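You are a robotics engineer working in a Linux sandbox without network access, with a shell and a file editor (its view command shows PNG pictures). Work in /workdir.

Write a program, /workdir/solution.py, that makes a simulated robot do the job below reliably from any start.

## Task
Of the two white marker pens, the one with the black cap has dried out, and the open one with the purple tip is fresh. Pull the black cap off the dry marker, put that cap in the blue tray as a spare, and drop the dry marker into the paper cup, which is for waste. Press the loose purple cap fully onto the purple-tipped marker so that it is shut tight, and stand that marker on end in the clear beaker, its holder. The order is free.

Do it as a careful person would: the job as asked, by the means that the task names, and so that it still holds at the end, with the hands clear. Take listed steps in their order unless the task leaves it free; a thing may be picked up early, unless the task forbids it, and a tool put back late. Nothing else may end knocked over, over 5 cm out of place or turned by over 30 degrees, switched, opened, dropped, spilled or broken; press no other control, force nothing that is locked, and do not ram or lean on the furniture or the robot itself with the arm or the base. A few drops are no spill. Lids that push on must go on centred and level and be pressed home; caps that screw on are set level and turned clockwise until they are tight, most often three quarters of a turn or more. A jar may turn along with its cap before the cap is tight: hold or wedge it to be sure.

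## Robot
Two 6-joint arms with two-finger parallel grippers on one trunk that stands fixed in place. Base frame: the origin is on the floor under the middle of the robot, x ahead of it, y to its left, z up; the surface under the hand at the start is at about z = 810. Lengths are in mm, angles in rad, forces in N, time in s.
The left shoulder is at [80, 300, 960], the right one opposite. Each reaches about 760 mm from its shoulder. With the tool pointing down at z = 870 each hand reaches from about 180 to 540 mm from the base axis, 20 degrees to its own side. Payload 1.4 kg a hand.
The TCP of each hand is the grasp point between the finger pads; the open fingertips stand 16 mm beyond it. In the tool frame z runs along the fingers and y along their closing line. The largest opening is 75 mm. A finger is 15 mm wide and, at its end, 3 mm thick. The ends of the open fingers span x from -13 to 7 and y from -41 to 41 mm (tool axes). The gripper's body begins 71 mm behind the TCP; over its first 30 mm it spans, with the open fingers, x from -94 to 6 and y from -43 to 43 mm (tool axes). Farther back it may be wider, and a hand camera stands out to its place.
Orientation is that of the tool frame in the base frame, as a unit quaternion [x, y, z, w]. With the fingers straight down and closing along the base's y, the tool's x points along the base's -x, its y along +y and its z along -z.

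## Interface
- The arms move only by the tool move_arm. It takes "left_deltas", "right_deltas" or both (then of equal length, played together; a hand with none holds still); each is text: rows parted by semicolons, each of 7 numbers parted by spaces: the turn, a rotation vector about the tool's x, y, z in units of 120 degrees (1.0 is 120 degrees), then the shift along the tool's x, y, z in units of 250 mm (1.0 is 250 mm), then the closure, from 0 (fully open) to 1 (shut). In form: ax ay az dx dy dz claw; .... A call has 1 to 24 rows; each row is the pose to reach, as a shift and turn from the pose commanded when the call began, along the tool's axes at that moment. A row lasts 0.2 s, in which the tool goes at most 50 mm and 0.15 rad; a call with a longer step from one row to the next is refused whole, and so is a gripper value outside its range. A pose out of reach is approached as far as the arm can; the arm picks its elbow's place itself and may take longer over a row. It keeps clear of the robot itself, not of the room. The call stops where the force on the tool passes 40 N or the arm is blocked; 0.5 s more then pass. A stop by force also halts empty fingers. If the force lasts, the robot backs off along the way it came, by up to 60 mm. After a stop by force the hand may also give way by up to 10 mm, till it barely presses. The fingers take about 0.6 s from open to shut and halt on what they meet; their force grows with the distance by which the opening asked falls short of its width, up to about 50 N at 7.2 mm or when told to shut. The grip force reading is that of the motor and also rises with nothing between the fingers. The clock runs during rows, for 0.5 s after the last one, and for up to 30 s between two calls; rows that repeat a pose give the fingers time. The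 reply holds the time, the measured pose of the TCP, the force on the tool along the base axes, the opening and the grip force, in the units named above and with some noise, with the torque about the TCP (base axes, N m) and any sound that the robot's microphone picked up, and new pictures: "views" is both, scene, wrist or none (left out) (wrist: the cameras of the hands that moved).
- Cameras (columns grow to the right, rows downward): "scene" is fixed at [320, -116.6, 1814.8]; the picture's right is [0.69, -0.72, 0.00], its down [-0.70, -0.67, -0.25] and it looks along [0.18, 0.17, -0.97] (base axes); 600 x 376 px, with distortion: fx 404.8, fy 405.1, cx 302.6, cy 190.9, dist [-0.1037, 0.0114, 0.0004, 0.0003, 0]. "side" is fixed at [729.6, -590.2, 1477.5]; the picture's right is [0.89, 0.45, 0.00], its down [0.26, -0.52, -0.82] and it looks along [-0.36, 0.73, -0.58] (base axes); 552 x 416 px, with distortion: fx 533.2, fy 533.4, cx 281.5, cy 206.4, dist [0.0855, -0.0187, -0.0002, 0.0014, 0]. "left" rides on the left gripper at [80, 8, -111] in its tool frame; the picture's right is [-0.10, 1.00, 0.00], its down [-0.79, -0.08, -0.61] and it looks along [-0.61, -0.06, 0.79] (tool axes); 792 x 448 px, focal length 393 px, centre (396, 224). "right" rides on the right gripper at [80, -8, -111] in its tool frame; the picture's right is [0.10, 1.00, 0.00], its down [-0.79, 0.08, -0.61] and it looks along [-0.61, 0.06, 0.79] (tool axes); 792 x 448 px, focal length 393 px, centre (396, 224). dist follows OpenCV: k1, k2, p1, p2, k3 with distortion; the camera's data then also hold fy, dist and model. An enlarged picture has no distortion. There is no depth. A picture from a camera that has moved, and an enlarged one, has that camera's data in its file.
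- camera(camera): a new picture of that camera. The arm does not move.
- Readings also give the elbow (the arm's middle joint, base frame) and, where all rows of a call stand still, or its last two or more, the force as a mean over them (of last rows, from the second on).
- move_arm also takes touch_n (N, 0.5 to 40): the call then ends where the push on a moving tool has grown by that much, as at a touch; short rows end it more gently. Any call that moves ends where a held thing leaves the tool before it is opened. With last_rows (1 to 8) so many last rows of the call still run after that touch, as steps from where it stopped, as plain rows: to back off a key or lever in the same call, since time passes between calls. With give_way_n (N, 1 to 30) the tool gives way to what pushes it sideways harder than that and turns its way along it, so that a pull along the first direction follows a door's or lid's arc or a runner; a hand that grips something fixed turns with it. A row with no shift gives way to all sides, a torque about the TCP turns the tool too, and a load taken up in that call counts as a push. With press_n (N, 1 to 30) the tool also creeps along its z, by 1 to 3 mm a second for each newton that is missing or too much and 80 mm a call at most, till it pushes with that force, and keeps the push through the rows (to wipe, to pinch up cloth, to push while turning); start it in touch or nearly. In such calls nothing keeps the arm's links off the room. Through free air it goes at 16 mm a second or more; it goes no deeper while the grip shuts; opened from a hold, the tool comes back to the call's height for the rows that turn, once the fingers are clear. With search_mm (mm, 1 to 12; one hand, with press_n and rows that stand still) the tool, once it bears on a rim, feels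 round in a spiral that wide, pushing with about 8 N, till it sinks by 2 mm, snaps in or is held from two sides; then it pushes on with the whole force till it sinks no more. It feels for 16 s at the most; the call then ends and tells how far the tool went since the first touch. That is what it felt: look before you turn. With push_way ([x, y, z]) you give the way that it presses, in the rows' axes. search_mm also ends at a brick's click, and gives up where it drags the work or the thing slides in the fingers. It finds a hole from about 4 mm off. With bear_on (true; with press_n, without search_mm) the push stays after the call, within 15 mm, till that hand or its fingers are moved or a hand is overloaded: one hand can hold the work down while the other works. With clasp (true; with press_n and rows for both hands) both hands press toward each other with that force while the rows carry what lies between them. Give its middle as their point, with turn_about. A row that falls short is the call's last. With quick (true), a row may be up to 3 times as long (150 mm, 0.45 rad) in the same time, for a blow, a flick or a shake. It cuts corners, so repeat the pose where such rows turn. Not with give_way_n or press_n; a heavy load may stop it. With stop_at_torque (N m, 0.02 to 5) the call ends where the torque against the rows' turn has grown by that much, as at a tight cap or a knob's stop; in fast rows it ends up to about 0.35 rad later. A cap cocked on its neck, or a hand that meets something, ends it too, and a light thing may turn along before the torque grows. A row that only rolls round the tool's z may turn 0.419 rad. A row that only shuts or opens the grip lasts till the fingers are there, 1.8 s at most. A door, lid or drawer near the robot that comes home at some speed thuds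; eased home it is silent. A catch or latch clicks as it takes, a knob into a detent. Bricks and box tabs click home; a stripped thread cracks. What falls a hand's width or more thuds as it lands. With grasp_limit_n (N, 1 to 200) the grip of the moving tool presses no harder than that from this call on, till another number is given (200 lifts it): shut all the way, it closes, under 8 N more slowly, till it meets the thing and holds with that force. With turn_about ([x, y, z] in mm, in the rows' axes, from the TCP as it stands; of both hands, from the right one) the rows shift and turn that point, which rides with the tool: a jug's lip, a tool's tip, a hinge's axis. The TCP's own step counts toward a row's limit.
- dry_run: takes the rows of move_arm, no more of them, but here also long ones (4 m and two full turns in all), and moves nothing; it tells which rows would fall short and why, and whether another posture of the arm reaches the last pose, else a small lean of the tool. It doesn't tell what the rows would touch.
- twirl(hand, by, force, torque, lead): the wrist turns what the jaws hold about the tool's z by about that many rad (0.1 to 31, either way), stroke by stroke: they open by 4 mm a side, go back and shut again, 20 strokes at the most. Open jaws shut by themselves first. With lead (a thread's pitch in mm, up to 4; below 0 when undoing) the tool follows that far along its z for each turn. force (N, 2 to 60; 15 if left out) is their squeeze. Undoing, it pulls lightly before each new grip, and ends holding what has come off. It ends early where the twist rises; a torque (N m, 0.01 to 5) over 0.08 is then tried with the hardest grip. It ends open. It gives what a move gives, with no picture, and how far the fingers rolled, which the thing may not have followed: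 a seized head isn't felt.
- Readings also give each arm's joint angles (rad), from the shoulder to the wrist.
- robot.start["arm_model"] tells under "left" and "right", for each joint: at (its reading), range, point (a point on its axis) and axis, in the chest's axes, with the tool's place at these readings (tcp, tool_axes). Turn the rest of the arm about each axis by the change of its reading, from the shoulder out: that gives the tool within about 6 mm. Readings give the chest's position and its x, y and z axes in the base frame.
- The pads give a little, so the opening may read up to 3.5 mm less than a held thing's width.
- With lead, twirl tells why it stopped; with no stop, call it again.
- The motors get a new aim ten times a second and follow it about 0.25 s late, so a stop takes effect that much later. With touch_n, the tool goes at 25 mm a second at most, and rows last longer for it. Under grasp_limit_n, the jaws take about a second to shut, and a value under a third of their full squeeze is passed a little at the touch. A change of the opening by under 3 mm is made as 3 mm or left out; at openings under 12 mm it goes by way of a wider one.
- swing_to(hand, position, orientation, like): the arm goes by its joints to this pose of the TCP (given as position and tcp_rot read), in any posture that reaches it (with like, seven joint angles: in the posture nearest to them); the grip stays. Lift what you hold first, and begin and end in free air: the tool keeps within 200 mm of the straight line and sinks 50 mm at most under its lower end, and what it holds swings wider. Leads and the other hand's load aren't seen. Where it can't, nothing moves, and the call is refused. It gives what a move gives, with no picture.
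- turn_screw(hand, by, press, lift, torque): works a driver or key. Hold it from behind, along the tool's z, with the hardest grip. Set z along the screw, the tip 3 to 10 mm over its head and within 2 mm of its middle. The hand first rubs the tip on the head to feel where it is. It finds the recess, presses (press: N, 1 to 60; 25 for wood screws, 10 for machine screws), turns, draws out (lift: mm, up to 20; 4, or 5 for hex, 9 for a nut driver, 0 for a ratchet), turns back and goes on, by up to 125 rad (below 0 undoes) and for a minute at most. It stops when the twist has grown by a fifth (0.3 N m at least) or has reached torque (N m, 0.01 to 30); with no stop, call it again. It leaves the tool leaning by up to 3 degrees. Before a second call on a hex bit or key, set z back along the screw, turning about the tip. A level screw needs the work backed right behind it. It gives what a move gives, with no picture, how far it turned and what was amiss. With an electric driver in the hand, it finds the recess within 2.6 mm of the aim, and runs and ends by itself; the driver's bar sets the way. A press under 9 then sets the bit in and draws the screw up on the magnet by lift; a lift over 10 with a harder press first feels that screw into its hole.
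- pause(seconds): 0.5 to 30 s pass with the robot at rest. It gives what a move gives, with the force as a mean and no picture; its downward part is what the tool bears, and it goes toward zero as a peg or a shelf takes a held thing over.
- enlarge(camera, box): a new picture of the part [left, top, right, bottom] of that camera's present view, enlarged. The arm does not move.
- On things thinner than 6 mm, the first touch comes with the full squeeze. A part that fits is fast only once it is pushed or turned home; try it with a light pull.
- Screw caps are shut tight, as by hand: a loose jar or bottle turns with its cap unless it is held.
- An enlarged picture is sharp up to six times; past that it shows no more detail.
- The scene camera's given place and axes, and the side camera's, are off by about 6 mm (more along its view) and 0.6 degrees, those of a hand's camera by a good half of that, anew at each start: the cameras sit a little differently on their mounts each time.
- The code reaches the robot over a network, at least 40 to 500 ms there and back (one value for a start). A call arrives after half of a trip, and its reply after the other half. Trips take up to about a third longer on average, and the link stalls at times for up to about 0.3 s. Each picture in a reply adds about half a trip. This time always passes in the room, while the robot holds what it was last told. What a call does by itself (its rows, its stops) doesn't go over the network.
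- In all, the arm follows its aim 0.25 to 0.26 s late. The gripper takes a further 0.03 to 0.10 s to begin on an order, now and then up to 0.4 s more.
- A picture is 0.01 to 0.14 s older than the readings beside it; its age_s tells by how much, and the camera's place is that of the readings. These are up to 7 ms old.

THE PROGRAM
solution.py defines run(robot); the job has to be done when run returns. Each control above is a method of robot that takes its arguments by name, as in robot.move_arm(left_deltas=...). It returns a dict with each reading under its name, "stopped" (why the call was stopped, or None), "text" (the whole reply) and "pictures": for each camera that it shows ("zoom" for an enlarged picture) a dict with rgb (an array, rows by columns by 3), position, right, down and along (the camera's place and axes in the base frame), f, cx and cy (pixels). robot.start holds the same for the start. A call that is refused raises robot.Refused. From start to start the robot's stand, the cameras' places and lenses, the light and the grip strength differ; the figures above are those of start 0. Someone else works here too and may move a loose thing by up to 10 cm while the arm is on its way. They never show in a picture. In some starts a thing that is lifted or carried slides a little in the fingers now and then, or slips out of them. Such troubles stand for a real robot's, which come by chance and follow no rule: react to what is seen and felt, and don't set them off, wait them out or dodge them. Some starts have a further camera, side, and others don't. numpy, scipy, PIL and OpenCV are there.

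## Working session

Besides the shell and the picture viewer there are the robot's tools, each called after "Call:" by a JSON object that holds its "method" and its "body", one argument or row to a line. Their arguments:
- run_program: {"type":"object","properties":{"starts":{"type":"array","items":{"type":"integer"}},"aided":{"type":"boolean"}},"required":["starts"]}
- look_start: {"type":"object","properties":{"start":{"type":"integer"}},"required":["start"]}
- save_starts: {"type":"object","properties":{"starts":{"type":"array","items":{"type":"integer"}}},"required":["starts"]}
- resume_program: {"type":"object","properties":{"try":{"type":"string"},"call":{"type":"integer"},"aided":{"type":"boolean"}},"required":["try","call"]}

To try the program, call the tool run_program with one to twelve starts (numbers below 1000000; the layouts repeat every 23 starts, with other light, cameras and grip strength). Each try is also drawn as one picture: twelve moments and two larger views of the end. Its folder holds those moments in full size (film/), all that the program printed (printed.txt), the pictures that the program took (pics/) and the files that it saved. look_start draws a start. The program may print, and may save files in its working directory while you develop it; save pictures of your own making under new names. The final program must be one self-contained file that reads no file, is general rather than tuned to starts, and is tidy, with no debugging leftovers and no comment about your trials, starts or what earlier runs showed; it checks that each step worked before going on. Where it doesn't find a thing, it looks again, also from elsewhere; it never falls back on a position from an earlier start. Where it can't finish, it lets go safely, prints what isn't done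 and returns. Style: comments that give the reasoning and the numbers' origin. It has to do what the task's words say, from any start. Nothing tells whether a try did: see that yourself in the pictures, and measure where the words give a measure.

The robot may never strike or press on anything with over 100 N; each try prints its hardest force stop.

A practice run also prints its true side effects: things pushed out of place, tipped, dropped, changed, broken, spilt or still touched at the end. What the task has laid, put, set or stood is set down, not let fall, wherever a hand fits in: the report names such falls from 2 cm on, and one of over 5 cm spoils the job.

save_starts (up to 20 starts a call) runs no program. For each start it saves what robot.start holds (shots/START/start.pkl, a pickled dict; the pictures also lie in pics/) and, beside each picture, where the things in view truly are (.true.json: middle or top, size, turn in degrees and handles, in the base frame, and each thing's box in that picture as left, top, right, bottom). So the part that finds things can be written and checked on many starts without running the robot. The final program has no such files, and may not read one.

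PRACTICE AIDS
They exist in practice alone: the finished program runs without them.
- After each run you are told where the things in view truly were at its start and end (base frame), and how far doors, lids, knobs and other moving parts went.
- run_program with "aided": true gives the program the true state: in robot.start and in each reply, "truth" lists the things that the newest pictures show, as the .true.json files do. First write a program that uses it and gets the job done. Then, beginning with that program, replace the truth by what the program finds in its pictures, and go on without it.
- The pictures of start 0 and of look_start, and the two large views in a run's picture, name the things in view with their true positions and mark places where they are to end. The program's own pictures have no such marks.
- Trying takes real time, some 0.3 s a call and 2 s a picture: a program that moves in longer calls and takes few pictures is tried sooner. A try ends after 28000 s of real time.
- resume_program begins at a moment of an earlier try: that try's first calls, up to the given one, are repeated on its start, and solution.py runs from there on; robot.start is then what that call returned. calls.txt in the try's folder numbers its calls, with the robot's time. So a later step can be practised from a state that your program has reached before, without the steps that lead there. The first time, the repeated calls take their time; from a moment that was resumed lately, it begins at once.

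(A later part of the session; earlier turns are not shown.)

```bash
kill -- -$(cat /tmp/bash_jobs.1000/dd06460b449d/pid) 2>/dev/null; sleep 1; ps aux | grep python | grep -v grep | head; cd /workdir; sed -n 1,520p solution.py
```

```text
agent     2956 82.5  0.0      0     0 ?        Z    21:15  24:17 [python3.13] <defunct>
agent     2957 82.7  0.0      0     0 ?        Z    21:15  24:21 [python3.13] <defunct>
"""Uncap and bin the dry marker, keep its cap, cap the fresh marker and stand it in the beaker.

Lengths are in mm, angles in rad, forces in N; places are in the base frame unless noted.
"""
import contextlib
import copy
import functools
import heapq
import itertools
import math
from collections import Counter, namedtuple

import cv2
import numpy as np
from scipy import ndimage
from scipy.spatial.distance import cdist
from scipy.spatial.transform import Rotation

DESK = 810.0                      # height of the desk top, from the robot's description
UP = np.array([0.0, 0.0, 1.0])
deg = math.radians

# Sizes of the things, measured in enlarged pictures.
RADIUS = 9.0                      # barrel and cap
BARREL = 90.5                     # white part, from the butt to the shoulder
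NECK, NECK_RADIUS = 16.5, 6.0     # coloured part that the cap slides over
NIB = 27.5                        # shoulder to the point of the felt tip
CAP = 43.0
VESSELS = {'cup': (112.0, 44.0, 31.0), 'beaker': (130.0, 50.0, 50.0)}     # height, radius of rim and of foot
TRAY_SIDES, TRAY_HEIGHT = (180.0, 260.0), 70.0
FLOORS = {'cup': 8.0, 'beaker': 4.0, 'tray': 3.0}                         # inner floor over the desk
HOMES = {'purple marker': 'beaker', 'black cap': 'tray', 'black marker': 'cup'}


class Setback(Exception):
    """A step did not work out; the caller tidies up, looks again and goes on from what it sees."""


class Halted(Setback):
    """A move ended before its goal: by force, or at the end of the arm's reach."""


# ---------------------------------------------------------------- geometry

def unit(v):
    v = np.asarray(v, float)
    return v / max(np.linalg.norm(v), 1e-9)


def flat(v):
    return unit([v[0], v[1], 0.0])


def heading(angle):
    return np.array([math.cos(angle), math.sin(angle), 0.0])


def angle_between(u, v):
    return math.acos(np.clip(unit(u) @ unit(v), -1, 1))


def rot(vector):
    return cv2.Rodrigues(np.asarray(vector, float))[0]


def rotvec(R):
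    return Rotation.from_matrix(R).as_rotvec()


def frame(z, x):
    """Rotation whose third axis is z and whose first axis is as near to x as can be."""
    z = unit(z)
    x = unit(np.asarray(x, float) - np.dot(x, z) * z)
    return np.column_stack([x, np.cross(z, x), z])


def pose(R, p):
    T = np.eye(4)
    T[:3, :3], T[:3, 3] = R, p
    return T


def inverse(T):
    return pose(T[:3, :3].T, -T[:3, :3].T @ T[:3, 3])


def apply(T, points):
    return np.asarray(points, float) @ T[:3, :3].T + T[:3, 3]


def shifted(T, shift):
    return pose(T[:3, :3], T[:3, 3] + shift)


def apart(A, B):
    """Distance and angle between two poses."""
    return np.linalg.norm(A[:3, 3] - B[:3, 3]), np.linalg.norm(rotvec(A[:3, :3].T @ B[:3, :3]))


def between(A, B, t):
    turn = rotvec(A[:3, :3].T @ B[:3, :3])
    return pose(A[:3, :3] @ rot(turn * t), A[:3, 3] + (B[:3, 3] - A[:3, 3]) * t)


def leaning(camera_side, lean):
    """Hand orientation: fingers down and tilted by lean away from the side that the camera is on."""
    h, c, s = flat(camera_side), math.cos(lean), math.sin(lean)
    return frame(-UP * c - h * s, h * c - UP * s)


class Rod(namedtuple('Rod', 'point axis')):
    """Pose of a marker (point: its shoulder, axis: towards the tip) or of a cap (point: its
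    mouth, axis: towards the shut end). A cap that is home has the same Rod as its marker."""

    def at(self, s):
        return self.point + np.multiply.outer(s, self.axis)

    def moved(self, T):
        return Rod(apply(T, self.point), T[:3, :3] @ self.axis)

    def shifted(self, shift):
        return Rod(self.point + shift, self.axis)

    def reversed(self, s):
        """The same line from its other end, which lies s along the axis."""
        return Rod(self.at(s), -self.axis)


def hand_for(held, goal, closing):
    """Hand pose that brings a held Rod (tool frame) to goal, the fingers closing along closing."""
    R = frame(goal.axis, closing) @ frame(held.axis, [0, 1, 0]).T
    return pose(R, goal.point - R @ held.point)


# ---------------------------------------------------------------- pictures

def project(pic, points):
    d = np.asarray(points, float) - pic['position']
    depth = np.maximum(d @ pic['along'], 1.0)
    x, y = d @ pic['right'] / depth, d @ pic['down'] / depth
    if pic.get('dist') is not None:
        k1, k2, p1, p2, k3 = pic['dist']
        r2 = np.minimum(x * x + y * y, 2.0)       # the lens model folds back far outside the picture
        k = 1 + r2 * (k1 + r2 * (k2 + r2 * k3))
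        x, y = (x * k + 2 * p1 * x * y + p2 * (r2 + 2 * x * x),
                y * k + p1 * (r2 + 2 * y * y) + 2 * p2 * x * y)
    return np.stack([pic['cx'] + pic['f'] * x, pic['cy'] + pic.get('fy', pic['f']) * y], -1)


def camera_pose(pic):
    return pose(np.column_stack([pic['right'], pic['down'], pic['along']]), pic['position'])


def mounted(pic, C):
    """A picture, or a camera's data, with the camera at the pose C."""
    return {**pic, 'right': C[:3, 0], 'down': C[:3, 1], 'along': C[:3, 2], 'position': C[:3, 3]}


def in_picture(pic, points, border=2):
    u = project(pic, points)
    h, w = pic['rgb'].shape[:2]
    return (u[..., 0] > border) & (u[..., 0] < w - 1 - border) & (u[..., 1] > border) & (u[..., 1] < h - 1 - border)


def sample(image, u):
    """Values of an image at an array of pixel places, interpolated."""
    u = np.asarray(u, np.float32)
    if u.ndim == 2:
        return sample(image, u[None])[0]
    return cv2.remap(image, u[..., 0], u[..., 1], cv2.INTER_LINEAR, borderMode=cv2.BORDER_REPLICATE)


def white_balance(rgb):
    """Gains for red, green and blue that make the desk, the largest bright surface in a picture, grey."""
    pixels = rgb.reshape(-1, 3).astype(np.float32)
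    desk = np.median(pixels[pixels.sum(1) >= np.percentile(pixels.sum(1), 70)], 0) + 1
    return desk.mean() / desk


def colour_maps(rgb):
    """How white, black and purple each pixel is, whatever the light.

    White and black are log brightness, so that a step in them is a contrast; purple is the share
    by which green falls short of red and blue (about 0.5 on the cap, 0 on grey, below 0 on the tray).
    """
    r, g, b = np.moveaxis(rgb, -1, 0)
    grey = (r + g + b) / 3
    return {'white': np.log(grey + 30), 'black': -np.log(grey + 30),
            'purple': np.clip((np.minimum(r, b) - g) / (grey + 12), 0, 0.4)}


class View:
    """A picture redrawn as if the camera looked straight at one place, at a fixed scale there."""

    def __init__(self, pic, centre, size, scale=4.0):
        self.pic, self.scale = pic, scale
        self.eye = np.asarray(pic['position'], float)
        distance = np.linalg.norm(centre - self.eye)
        right, down, along = frame(centre - self.eye, pic['right']).T
        half = size * scale / 2
        self.cam = dict(position=self.eye, right=right, down=down, along=along, f=scale * distance, cx=half, cy=half)
        steps = (np.arange(int(2 * half)) - half) / scale
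        grid = centre + steps[None, :, None] * right + steps[:, None, None] * down
        surplus = pic['f'] / distance / scale
        rgb = pic['rgb']
        if surplus > 1.3:                         # average rather than skip pixels
            rgb = cv2.GaussianBlur(rgb, (0, 0), 0.4 * surplus)
        self.rgb = sample(rgb, project(pic, grid))
        self.maps = colour_maps(cv2.GaussianBlur(self.rgb, (0, 0), 1.0))

    def pixels(self, points):
        return project(self.cam, points)

    def shade(self, colour, points):
        return sample(self.maps[colour], self.pixels(points))


# ---------------------------------------------------------------- fitting markers and caps

# A shape is a list of cylinders along the axis. Their ends (-1, 1) stand free or butt on the next part.
Part = namedtuple('Part', 'colour start stop radius free butting')
EDGE = {'white': 0.10, 'black': 0.35, 'purple': 0.12}     # step in a colour map that makes a clear edge


def cap_shape(colour):
    return [Part(colour, 0.0, CAP, RADIUS, (-1, 1), ())]


def marker_shape(colour, capped):
    barrel = Part('white', -BARREL, 0.0, RADIUS, (-1,), (1,))
    if capped:
        return [barrel, Part(colour, 0.0, CAP, RADIUS, (1,), (-1,))]
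    return [barrel, Part(colour, 0.0, NECK - 1, NECK_RADIUS, (), (-1,)), Part(colour, NECK + 4, NIB, 1.7, (1,), ())]


class Outline:
    """Points on a shape's outline as one camera sees it, and their outward directions."""

    def __init__(self, shape, rod, eye):
        rows = []
        for part in shape:
            count = int(np.clip((part.stop - part.start) / 2, 3, 18))
            for s in np.linspace(part.start + 1.5, part.stop - 1.5, count):
                rows += [(s, part.radius, side * np.pi / 2, 0, part.colour) for side in (-1, 1)]
            for end in part.free + part.butting:
                s = part.stop if end > 0 else part.start
                # If the end's face shows, its far rim bounds the thing, otherwise its near rim.
                shows = end * rod.axis @ (eye - rod.at(s)) > 0
                if shows and end in part.butting:     # hidden by the next part
                    continue
                middle = np.pi if shows else 0.0
                spread = np.linspace(-0.9, 0.9, 7) if part.radius > 3 else [0.0]
                rows += [(s, part.radius, middle + turn, end, part.colour) for turn in spread]
        self.s, self.radius, self.turn, self.end, self.colour = (np.array(c) for c in zip(*rows))
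        self.eye = eye
        # Seen at a slant, a thin part hides behind a thick one.
        rays = self.points(rod)[:, None] - rod.point + np.outer(np.arange(2, 50, 1.5), unit(eye - rod.point))
        s = rays @ rod.axis
        r = np.linalg.norm(rays - s[..., None] * rod.axis, axis=-1)
        self.keep(~np.any([(s > part.start) & (s < part.stop) & (r < part.radius - 0.7) for part in shape], (0, 2)))

    def keep(self, mask):
        for name in ('s', 'radius', 'turn', 'end', 'colour'):
            setattr(self, name, getattr(self, name)[mask])

    def points(self, rod, swell=0.0, ds=0.0, dturn=0.0):
        towards = self.eye - rod.point
        towards = towards - (towards @ rod.axis) * rod.axis
        distance = np.linalg.norm(towards)
        near = towards / distance
        radius = self.radius + swell
        grazing = np.sign(self.turn) * np.arccos(np.minimum(radius / distance, 0.9))
        turn = np.where(self.end == 0, grazing, self.turn) + dturn
        across = np.cos(turn)[:, None] * near + np.sin(turn)[:, None] * np.cross(rod.axis, near)
        return rod.at(self.s + ds + self.end * swell) + radius[:, None] * across

    def normals(self, view, rod):
        side = self.end == 0
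        u = view.pixels(self.points(rod))
        along = view.pixels(self.points(rod, ds=side * 0.5, dturn=~side * 0.05)) - u
        n = np.stack([along[:, 1], -along[:, 0]], -1) / np.linalg.norm(along, axis=1)[:, None]
        inside = view.pixels(rod.at(self.s - self.end * 3.0))
        return n * np.sign(np.sum(n * (u - inside), 1))[:, None]

    def steps(self, view, u, n):
        """How much the part's colour falls off outwards at pixels u (outline point, any, 2); 1 is a clear edge."""
        out = np.zeros(u.shape[:2], np.float32)
        for colour in set(self.colour):
            k = self.colour == colour
            half = 0.6 * view.scale * n[k][:, None]
            out[k] = (sample(view.maps[colour], u[k] - half) - sample(view.maps[colour], u[k] + half)) / EDGE[colour]
            if colour == 'white':                 # a barrel's shaded side may be darker than the desk
                out[k] = np.maximum(out[k], np.minimum(-0.5 * out[k], 0.6))
        return np.maximum(out, -0.3)


def hidden_by(points, eye, balls, slack):
    """Which points have one of the balls (centres, radii) within slack of their line of sight."""
    centres, radii = balls
    rays = points - eye
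    length = np.linalg.norm(rays, axis=1)
    others = centres - eye
    along = (rays / length[:, None]) @ others.T
    aside2 = np.sum(others ** 2, 1) - along ** 2
    return ((aside2 < (radii + slack) ** 2) & (along > 35) & (along < length[:, None])).any(1)


# How far a guess may be off: reach is the farthest shift, height and tilt are the usual errors
# along and out of the plane across normal (the line of sight if None), yaw is the largest turn in it.
Doubt = namedtuple('Doubt', 'reach normal height tilt yaw')
Fit = namedtuple('Fit', 'rod quality')
CLEAR = 0.6                       # quality from which a fit is believed; wrong ones stay near 0.5 or under


def coarse_match(view, outline, guess, doubt):
    """Try all shifts, depths and turns within the doubt; the outline that meets most edges wins."""
    step = 0.7 if doubt.reach < 12 else 1.0
    grid = np.arange(-doubt.reach, doubt.reach + step / 2, step)
    shifts = np.array([(a, b) for a in grid for b in grid if a * a + b * b <= doubt.reach ** 2])
    across = shifts @ np.array([view.cam['right'], view.cam['down']])
    middle = guess.at(outline.s.mean())
    sight = unit(middle - view.eye)
    distance = np.linalg.norm(middle - view.eye)
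    near = doubt.height > 2                       # only then does the apparent size tell the depth
    depths = distance * np.array([-0.08, -0.04, 0, 0.04, 0.08]) if near else [0.0]
    lying = abs(guess.axis @ doubt.normal) < 0.9
    spin = doubt.normal if lying else sight
    yaws = np.linspace(-doubt.yaw, doubt.yaw, 2 * int(doubt.yaw / 0.055 + 0.5) + 1)
    tilts = (-doubt.tilt, 0, doubt.tilt) if near and lying and doubt.tilt > 0.04 else (0,)
    weight = np.where(outline.end == 0, 1.0, 2.0) * np.where(outline.colour == 'white', 1.0, 1.5)
    best, best_score = guess, -np.inf
    for depth, yaw, tilt in itertools.product(depths, yaws, tilts):
        R = rot(spin * yaw + np.cross(guess.axis, doubt.normal) * tilt)
        tried = Rod(middle + sight * depth + R @ (guess.point - middle), R @ guess.axis)
        u = view.pixels(outline.points(tried))[:, None] + shifts * view.scale
        steps = outline.steps(view, u, outline.normals(view, tried))
        moves = across * (1 + depth / distance) + sight * depth
        score = weight @ np.minimum(steps, 1.5) / weight.sum() - 0.08 * np.sum(shifts ** 2, 1) / doubt.reach ** 2
        if near:
            score -= 0.015 * (moves @ doubt.normal / doubt.height) ** 2
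        k = score.argmax()
        if score[k] > best_score:
            best, best_score = tried.shifted(moves[k] - sight * depth), score[k]
    if not near:                                  # back onto the known plane, along the line of sight
        sight = unit(best.at(outline.s.mean()) - view.eye)
        best = best.shifted(sight * ((middle - best.at(outline.s.mean())) @ doubt.normal) / (sight @ doubt.normal))
    return best


def fit_rod(view, shape, guess, doubt, blockers=None):
    """Fit a shape's outline to the edges in a view.

    Parts of the outline that the blockers (balls on the robot) hide are left out; quality is the
    share of the rest that lies on clear edges, with extra weight on the colour that fits worst.
    """
    outline = Outline(shape, guess, view.eye)
    points = outline.points(guess)
    visible = in_picture(view.pic, points)
    if blockers is not None:
        visible &= ~hidden_by(points, view.eye, blockers, 4.0)
    if visible.sum() < 8:
        return Fit(guess, 0.0)
    outline.keep(visible)
    s_mid = outline.s.mean()
    if doubt.normal is None:
        sight = guess.at(s_mid) - view.eye
        doubt = doubt._replace(normal=unit(sight - (sight @ guess.axis) * guess.axis))
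    known = doubt.normal
    rod = coarse_match(view, outline, guess, doubt)
    start, swell = rod, 0.0

    def varied(x):
        e1, e2, _ = frame(rod.axis, UP if abs(rod.axis[2]) < 0.9 else [1, 0, 0]).T
        axis = unit(rod.axis + x[3] * e1 + x[4] * e2)
        return Rod(rod.at(s_mid) + x[:3] - s_mid * axis, axis), swell + x[5]

    for window in (3.0, 2.0, 1.5, 1.0, 1.0):
        u, n = view.pixels(outline.points(rod, swell)), outline.normals(view, rod)
        offsets = np.arange(-window * view.scale, window * view.scale + 0.1, 0.5)
        steps = outline.steps(view, u[:, None] + offsets[None, :, None] * n[:, None], n)
        peak = (steps * np.exp(-0.5 * (offsets / (window * view.scale)) ** 2)).argmax(1)
        strength = steps[np.arange(len(u)), peak]
        # The middle of the step's crest is steadier than its highest sample.
        crest = np.maximum(steps - 0.6 * strength[:, None], 0) * (np.abs(offsets - offsets[peak][:, None]) <= 0.8 * view.scale)
        edge = u + n * ((crest @ offsets) / (crest.sum(1) + 1e-6))[:, None]

        def misfit(x):
            r, sw = varied(x)
            miss = np.sum((view.pixels(outline.points(r, sw)) - edge) * n, 1) / view.scale
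            moved = r.at(s_mid) - guess.at(s_mid)
            leaned = r.axis - guess.axis
            out_of_plane = leaned if abs(guess.axis @ known) > 0.9 else (leaned @ known) * known
            # Flat facets and blur change the apparent radius by some tenths of a mm: swell.
            priors = np.r_[moved @ known / doubt.height, out_of_plane / doubt.tilt, sw / 0.15,
                           (r.at(s_mid) - start.at(s_mid)) / 15, (r.axis - start.axis) / (doubt.yaw + 0.003)]
            return miss, priors

        miss, priors = misfit(np.zeros(6))
        deltas = [misfit(1e-3 * e) for e in np.eye(6)]
        weight = np.clip(strength, 0, 1) / (1 + (miss / (0.35 * window)) ** 2) / 0.5
        A = np.array([np.r_[(m - miss) * weight, p - priors] for m, p in deltas]).T / 1e-3
        rod, swell = varied(np.linalg.lstsq(A, -np.r_[miss * weight, priors], rcond=None)[0])
    good = (strength > 0.5) & (np.abs(miss) < 0.8)
    shares = [good[outline.colour == colour].mean() for colour in set(outline.colour) if (outline.colour == colour).sum() > 5]
    return Fit(rod, float(good.mean() + min(shares, default=0.0)) / 2)


def right_way_round(view, rod):
    """A cap's Rod, reversed if need be: a dark groove runs round a cap 4.5 mm from its shut end."""
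    def groove(rod):
        arc = RADIUS * np.array([heading(a) for a in np.linspace(-0.7, 0.7, 7)]) @ frame(rod.axis, view.eye - rod.point).T
        profile = view.shade('white', rod.at(np.arange(CAP - 8.5, CAP - 0.9, 0.25))[:, None] + arc).mean(1)
        return (np.minimum(profile[:-12], profile[12:]) - profile[6:-6]).max()

    return max(rod, rod.reversed(CAP), key=groove)


# ---------------------------------------------------------------- finding things from above

class Plan:
    """A picture redrawn as a map of one level plane; rows run along x, columns along y."""

    # All of the desk that the arms can reach.
    LOW, HIGH = (230.0, -620.0), (800.0, 700.0)

    def __init__(self, pic, height, cell=2.0, low=LOW, high=HIGH):
        self.low, self.cell, self.height = np.array(low), cell, height
        x, y = np.meshgrid(np.arange(low[0], high[0], cell), np.arange(low[1], high[1], cell), indexing='ij')
        self.places = np.stack([x, y, np.full_like(x, height)], -1)
        self.rgb = sample(pic['rgb'], project(pic, self.places))
        self.seen = in_picture(pic, self.places)
        self.maps = colour_maps(self.rgb)

    def mean_over(self, image, axis, along, across):
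        """At each place, the image's mean over a rectangle given in mm along and across an axis."""
        steps = np.arange(-96, 96.1, self.cell)
        x, y = np.meshgrid(steps, steps, indexing='ij')
        a, b = x * axis[0] + y * axis[1], y * axis[0] - x * axis[1]
        kernel = (np.clip(np.minimum(a - along[0], along[1] - a) / self.cell + 0.5, 0, 1)
                  * np.clip(np.minimum(b - across[0], across[1] - b) / self.cell + 0.5, 0, 1))
        return cv2.filter2D(image, -1, (kernel / kernel.sum()).astype(np.float32))

    def peaks(self, score, least, spacing, count):
        """Indices of the highest scores, at least spacing apart."""
        score = np.where(self.seen, score, -np.inf)
        found = []
        while len(found) < count and score.max() > least:
            k = np.unravel_index(score.argmax(), score.shape)
            found.append(k)
            score[np.linalg.norm(self.places - self.places[k], axis=-1) < spacing] = -np.inf
        return found


def marker_candidates(pic, world):
    """Likely shoulders of lying markers by colour: a bar brighter than both flanks with a coloured end."""
    plan = Plan(pic, DESK + RADIUS)
    plan.seen &= world.covers(plan.places)
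    white, purple = plan.maps['white'], plan.maps['purple']
    angles = np.arange(0, 2 * np.pi, deg(7.5))
    scores = {'purple': [], 'black': []}
    for angle in angles:
        axis = heading(angle)
        bar = np.inf
        for half in ((-86, -46), (-44, -4)):
            flanks = [plan.mean_over(white, axis, half, side) for side in ((-19, -12), (12, 19))]
            bar = np.minimum(bar, plan.mean_over(white, axis, half, (-5, 5)) - np.maximum(*flanks))
        neck = ((2, 15), (-4, 4))
        beside = np.minimum(*[plan.mean_over(white, axis, (2, 15), side) for side in ((-21, -14), (14, 21))])
        tint = plan.mean_over(purple, axis, *neck)
        dark = beside - plan.mean_over(white, axis, *neck) - 3 * tint
        for colour, end in (('purple', tint / 0.25), ('black', dark / 0.9)):
            scores[colour].append(np.sqrt(np.clip(bar / 0.2 + 0.15, 0, 1.5) * np.clip(end, 0, 1.2)))
    found = {}
    for colour, stack in scores.items():
        stack = np.array(stack)
        found[colour] = [Rod(plan.places[k], heading(angles[stack[:, k[0], k[1]].argmax()]))
                         for k in plan.peaks(stack.max(0), 0.3, 25, 6)]
    return found


def spot_candidates(pic, colour, world):
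    """Middles of small purple or black patches that could be a loose cap, the likeliest first."""
    plan = Plan(pic, DESK + 15)
    if colour == 'purple':
        strength = plan.maps['purple'] / 0.3
    else:
        # Darker than the surroundings by what is left when dark things up to 36 mm wide are closed over.
        bright = np.log(plan.rgb.max(-1) + 30)
        strength = (cv2.morphologyEx(bright, cv2.MORPH_CLOSE, disc(9)) - bright) / 0.9 - 4 * plan.maps['purple']
    labels, _ = ndimage.label((strength > 0.55) & plan.seen & world.covers(plan.places))
    spots = []
    for k, box in enumerate(ndimage.find_objects(labels), 1):
        mask = labels[box] == k
        places = plan.places[box][mask]
        area = mask.sum() * plan.cell ** 2
        # A cap covers from 250 mm2 (end on) to 800 mm2 (side on), more when it touches a marker's tip.
        if 150 < area < 1500 and np.ptp(places, axis=0).max() < 85:
            spots.append((strength[box][mask].mean() * min(area, 400), places.mean(0)))
    return [place for _, place in sorted(spots, key=lambda spot: -spot[0])]


def disc(radius):
    return cv2.getStructuringElement(cv2.MORPH_ELLIPSE, (2 * radius + 1, 2 * radius + 1))


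def ring_score(plan, radius):
    """At each place, the share of a circle round it on which there is an edge that runs along it."""
    smooth = cv2.GaussianBlur(plan.maps['white'], (0, 0), 0.7)
    gx, gy = (cv2.Scharr(smooth, -1, *order) / 32 / plan.cell for order in ((0, 1), (1, 0)))
    weight = 1 / (gx * gx + gy * gy + 0.006 ** 2)          # faint edges count as much as strong ones
    steps = np.arange(-64, 64.1, plan.cell)
    x, y = np.meshgrid(steps, steps, indexing='ij')
    r = np.hypot(x, y) + 1e-6
    band = np.exp(-0.5 * ((r - radius) / 2.2) ** 2)
    band /= band.sum()
    # Doubled angles make the two flanks of a thin line agree and cancel out texture.
    return (cv2.filter2D((gx * gx - gy * gy) * weight, -1, (band * (x * x - y * y) / r ** 2).astype(np.float32))
            + cv2.filter2D(2 * gx * gy * weight, -1, (band * 2 * x * y / r ** 2).astype(np.float32)))
```

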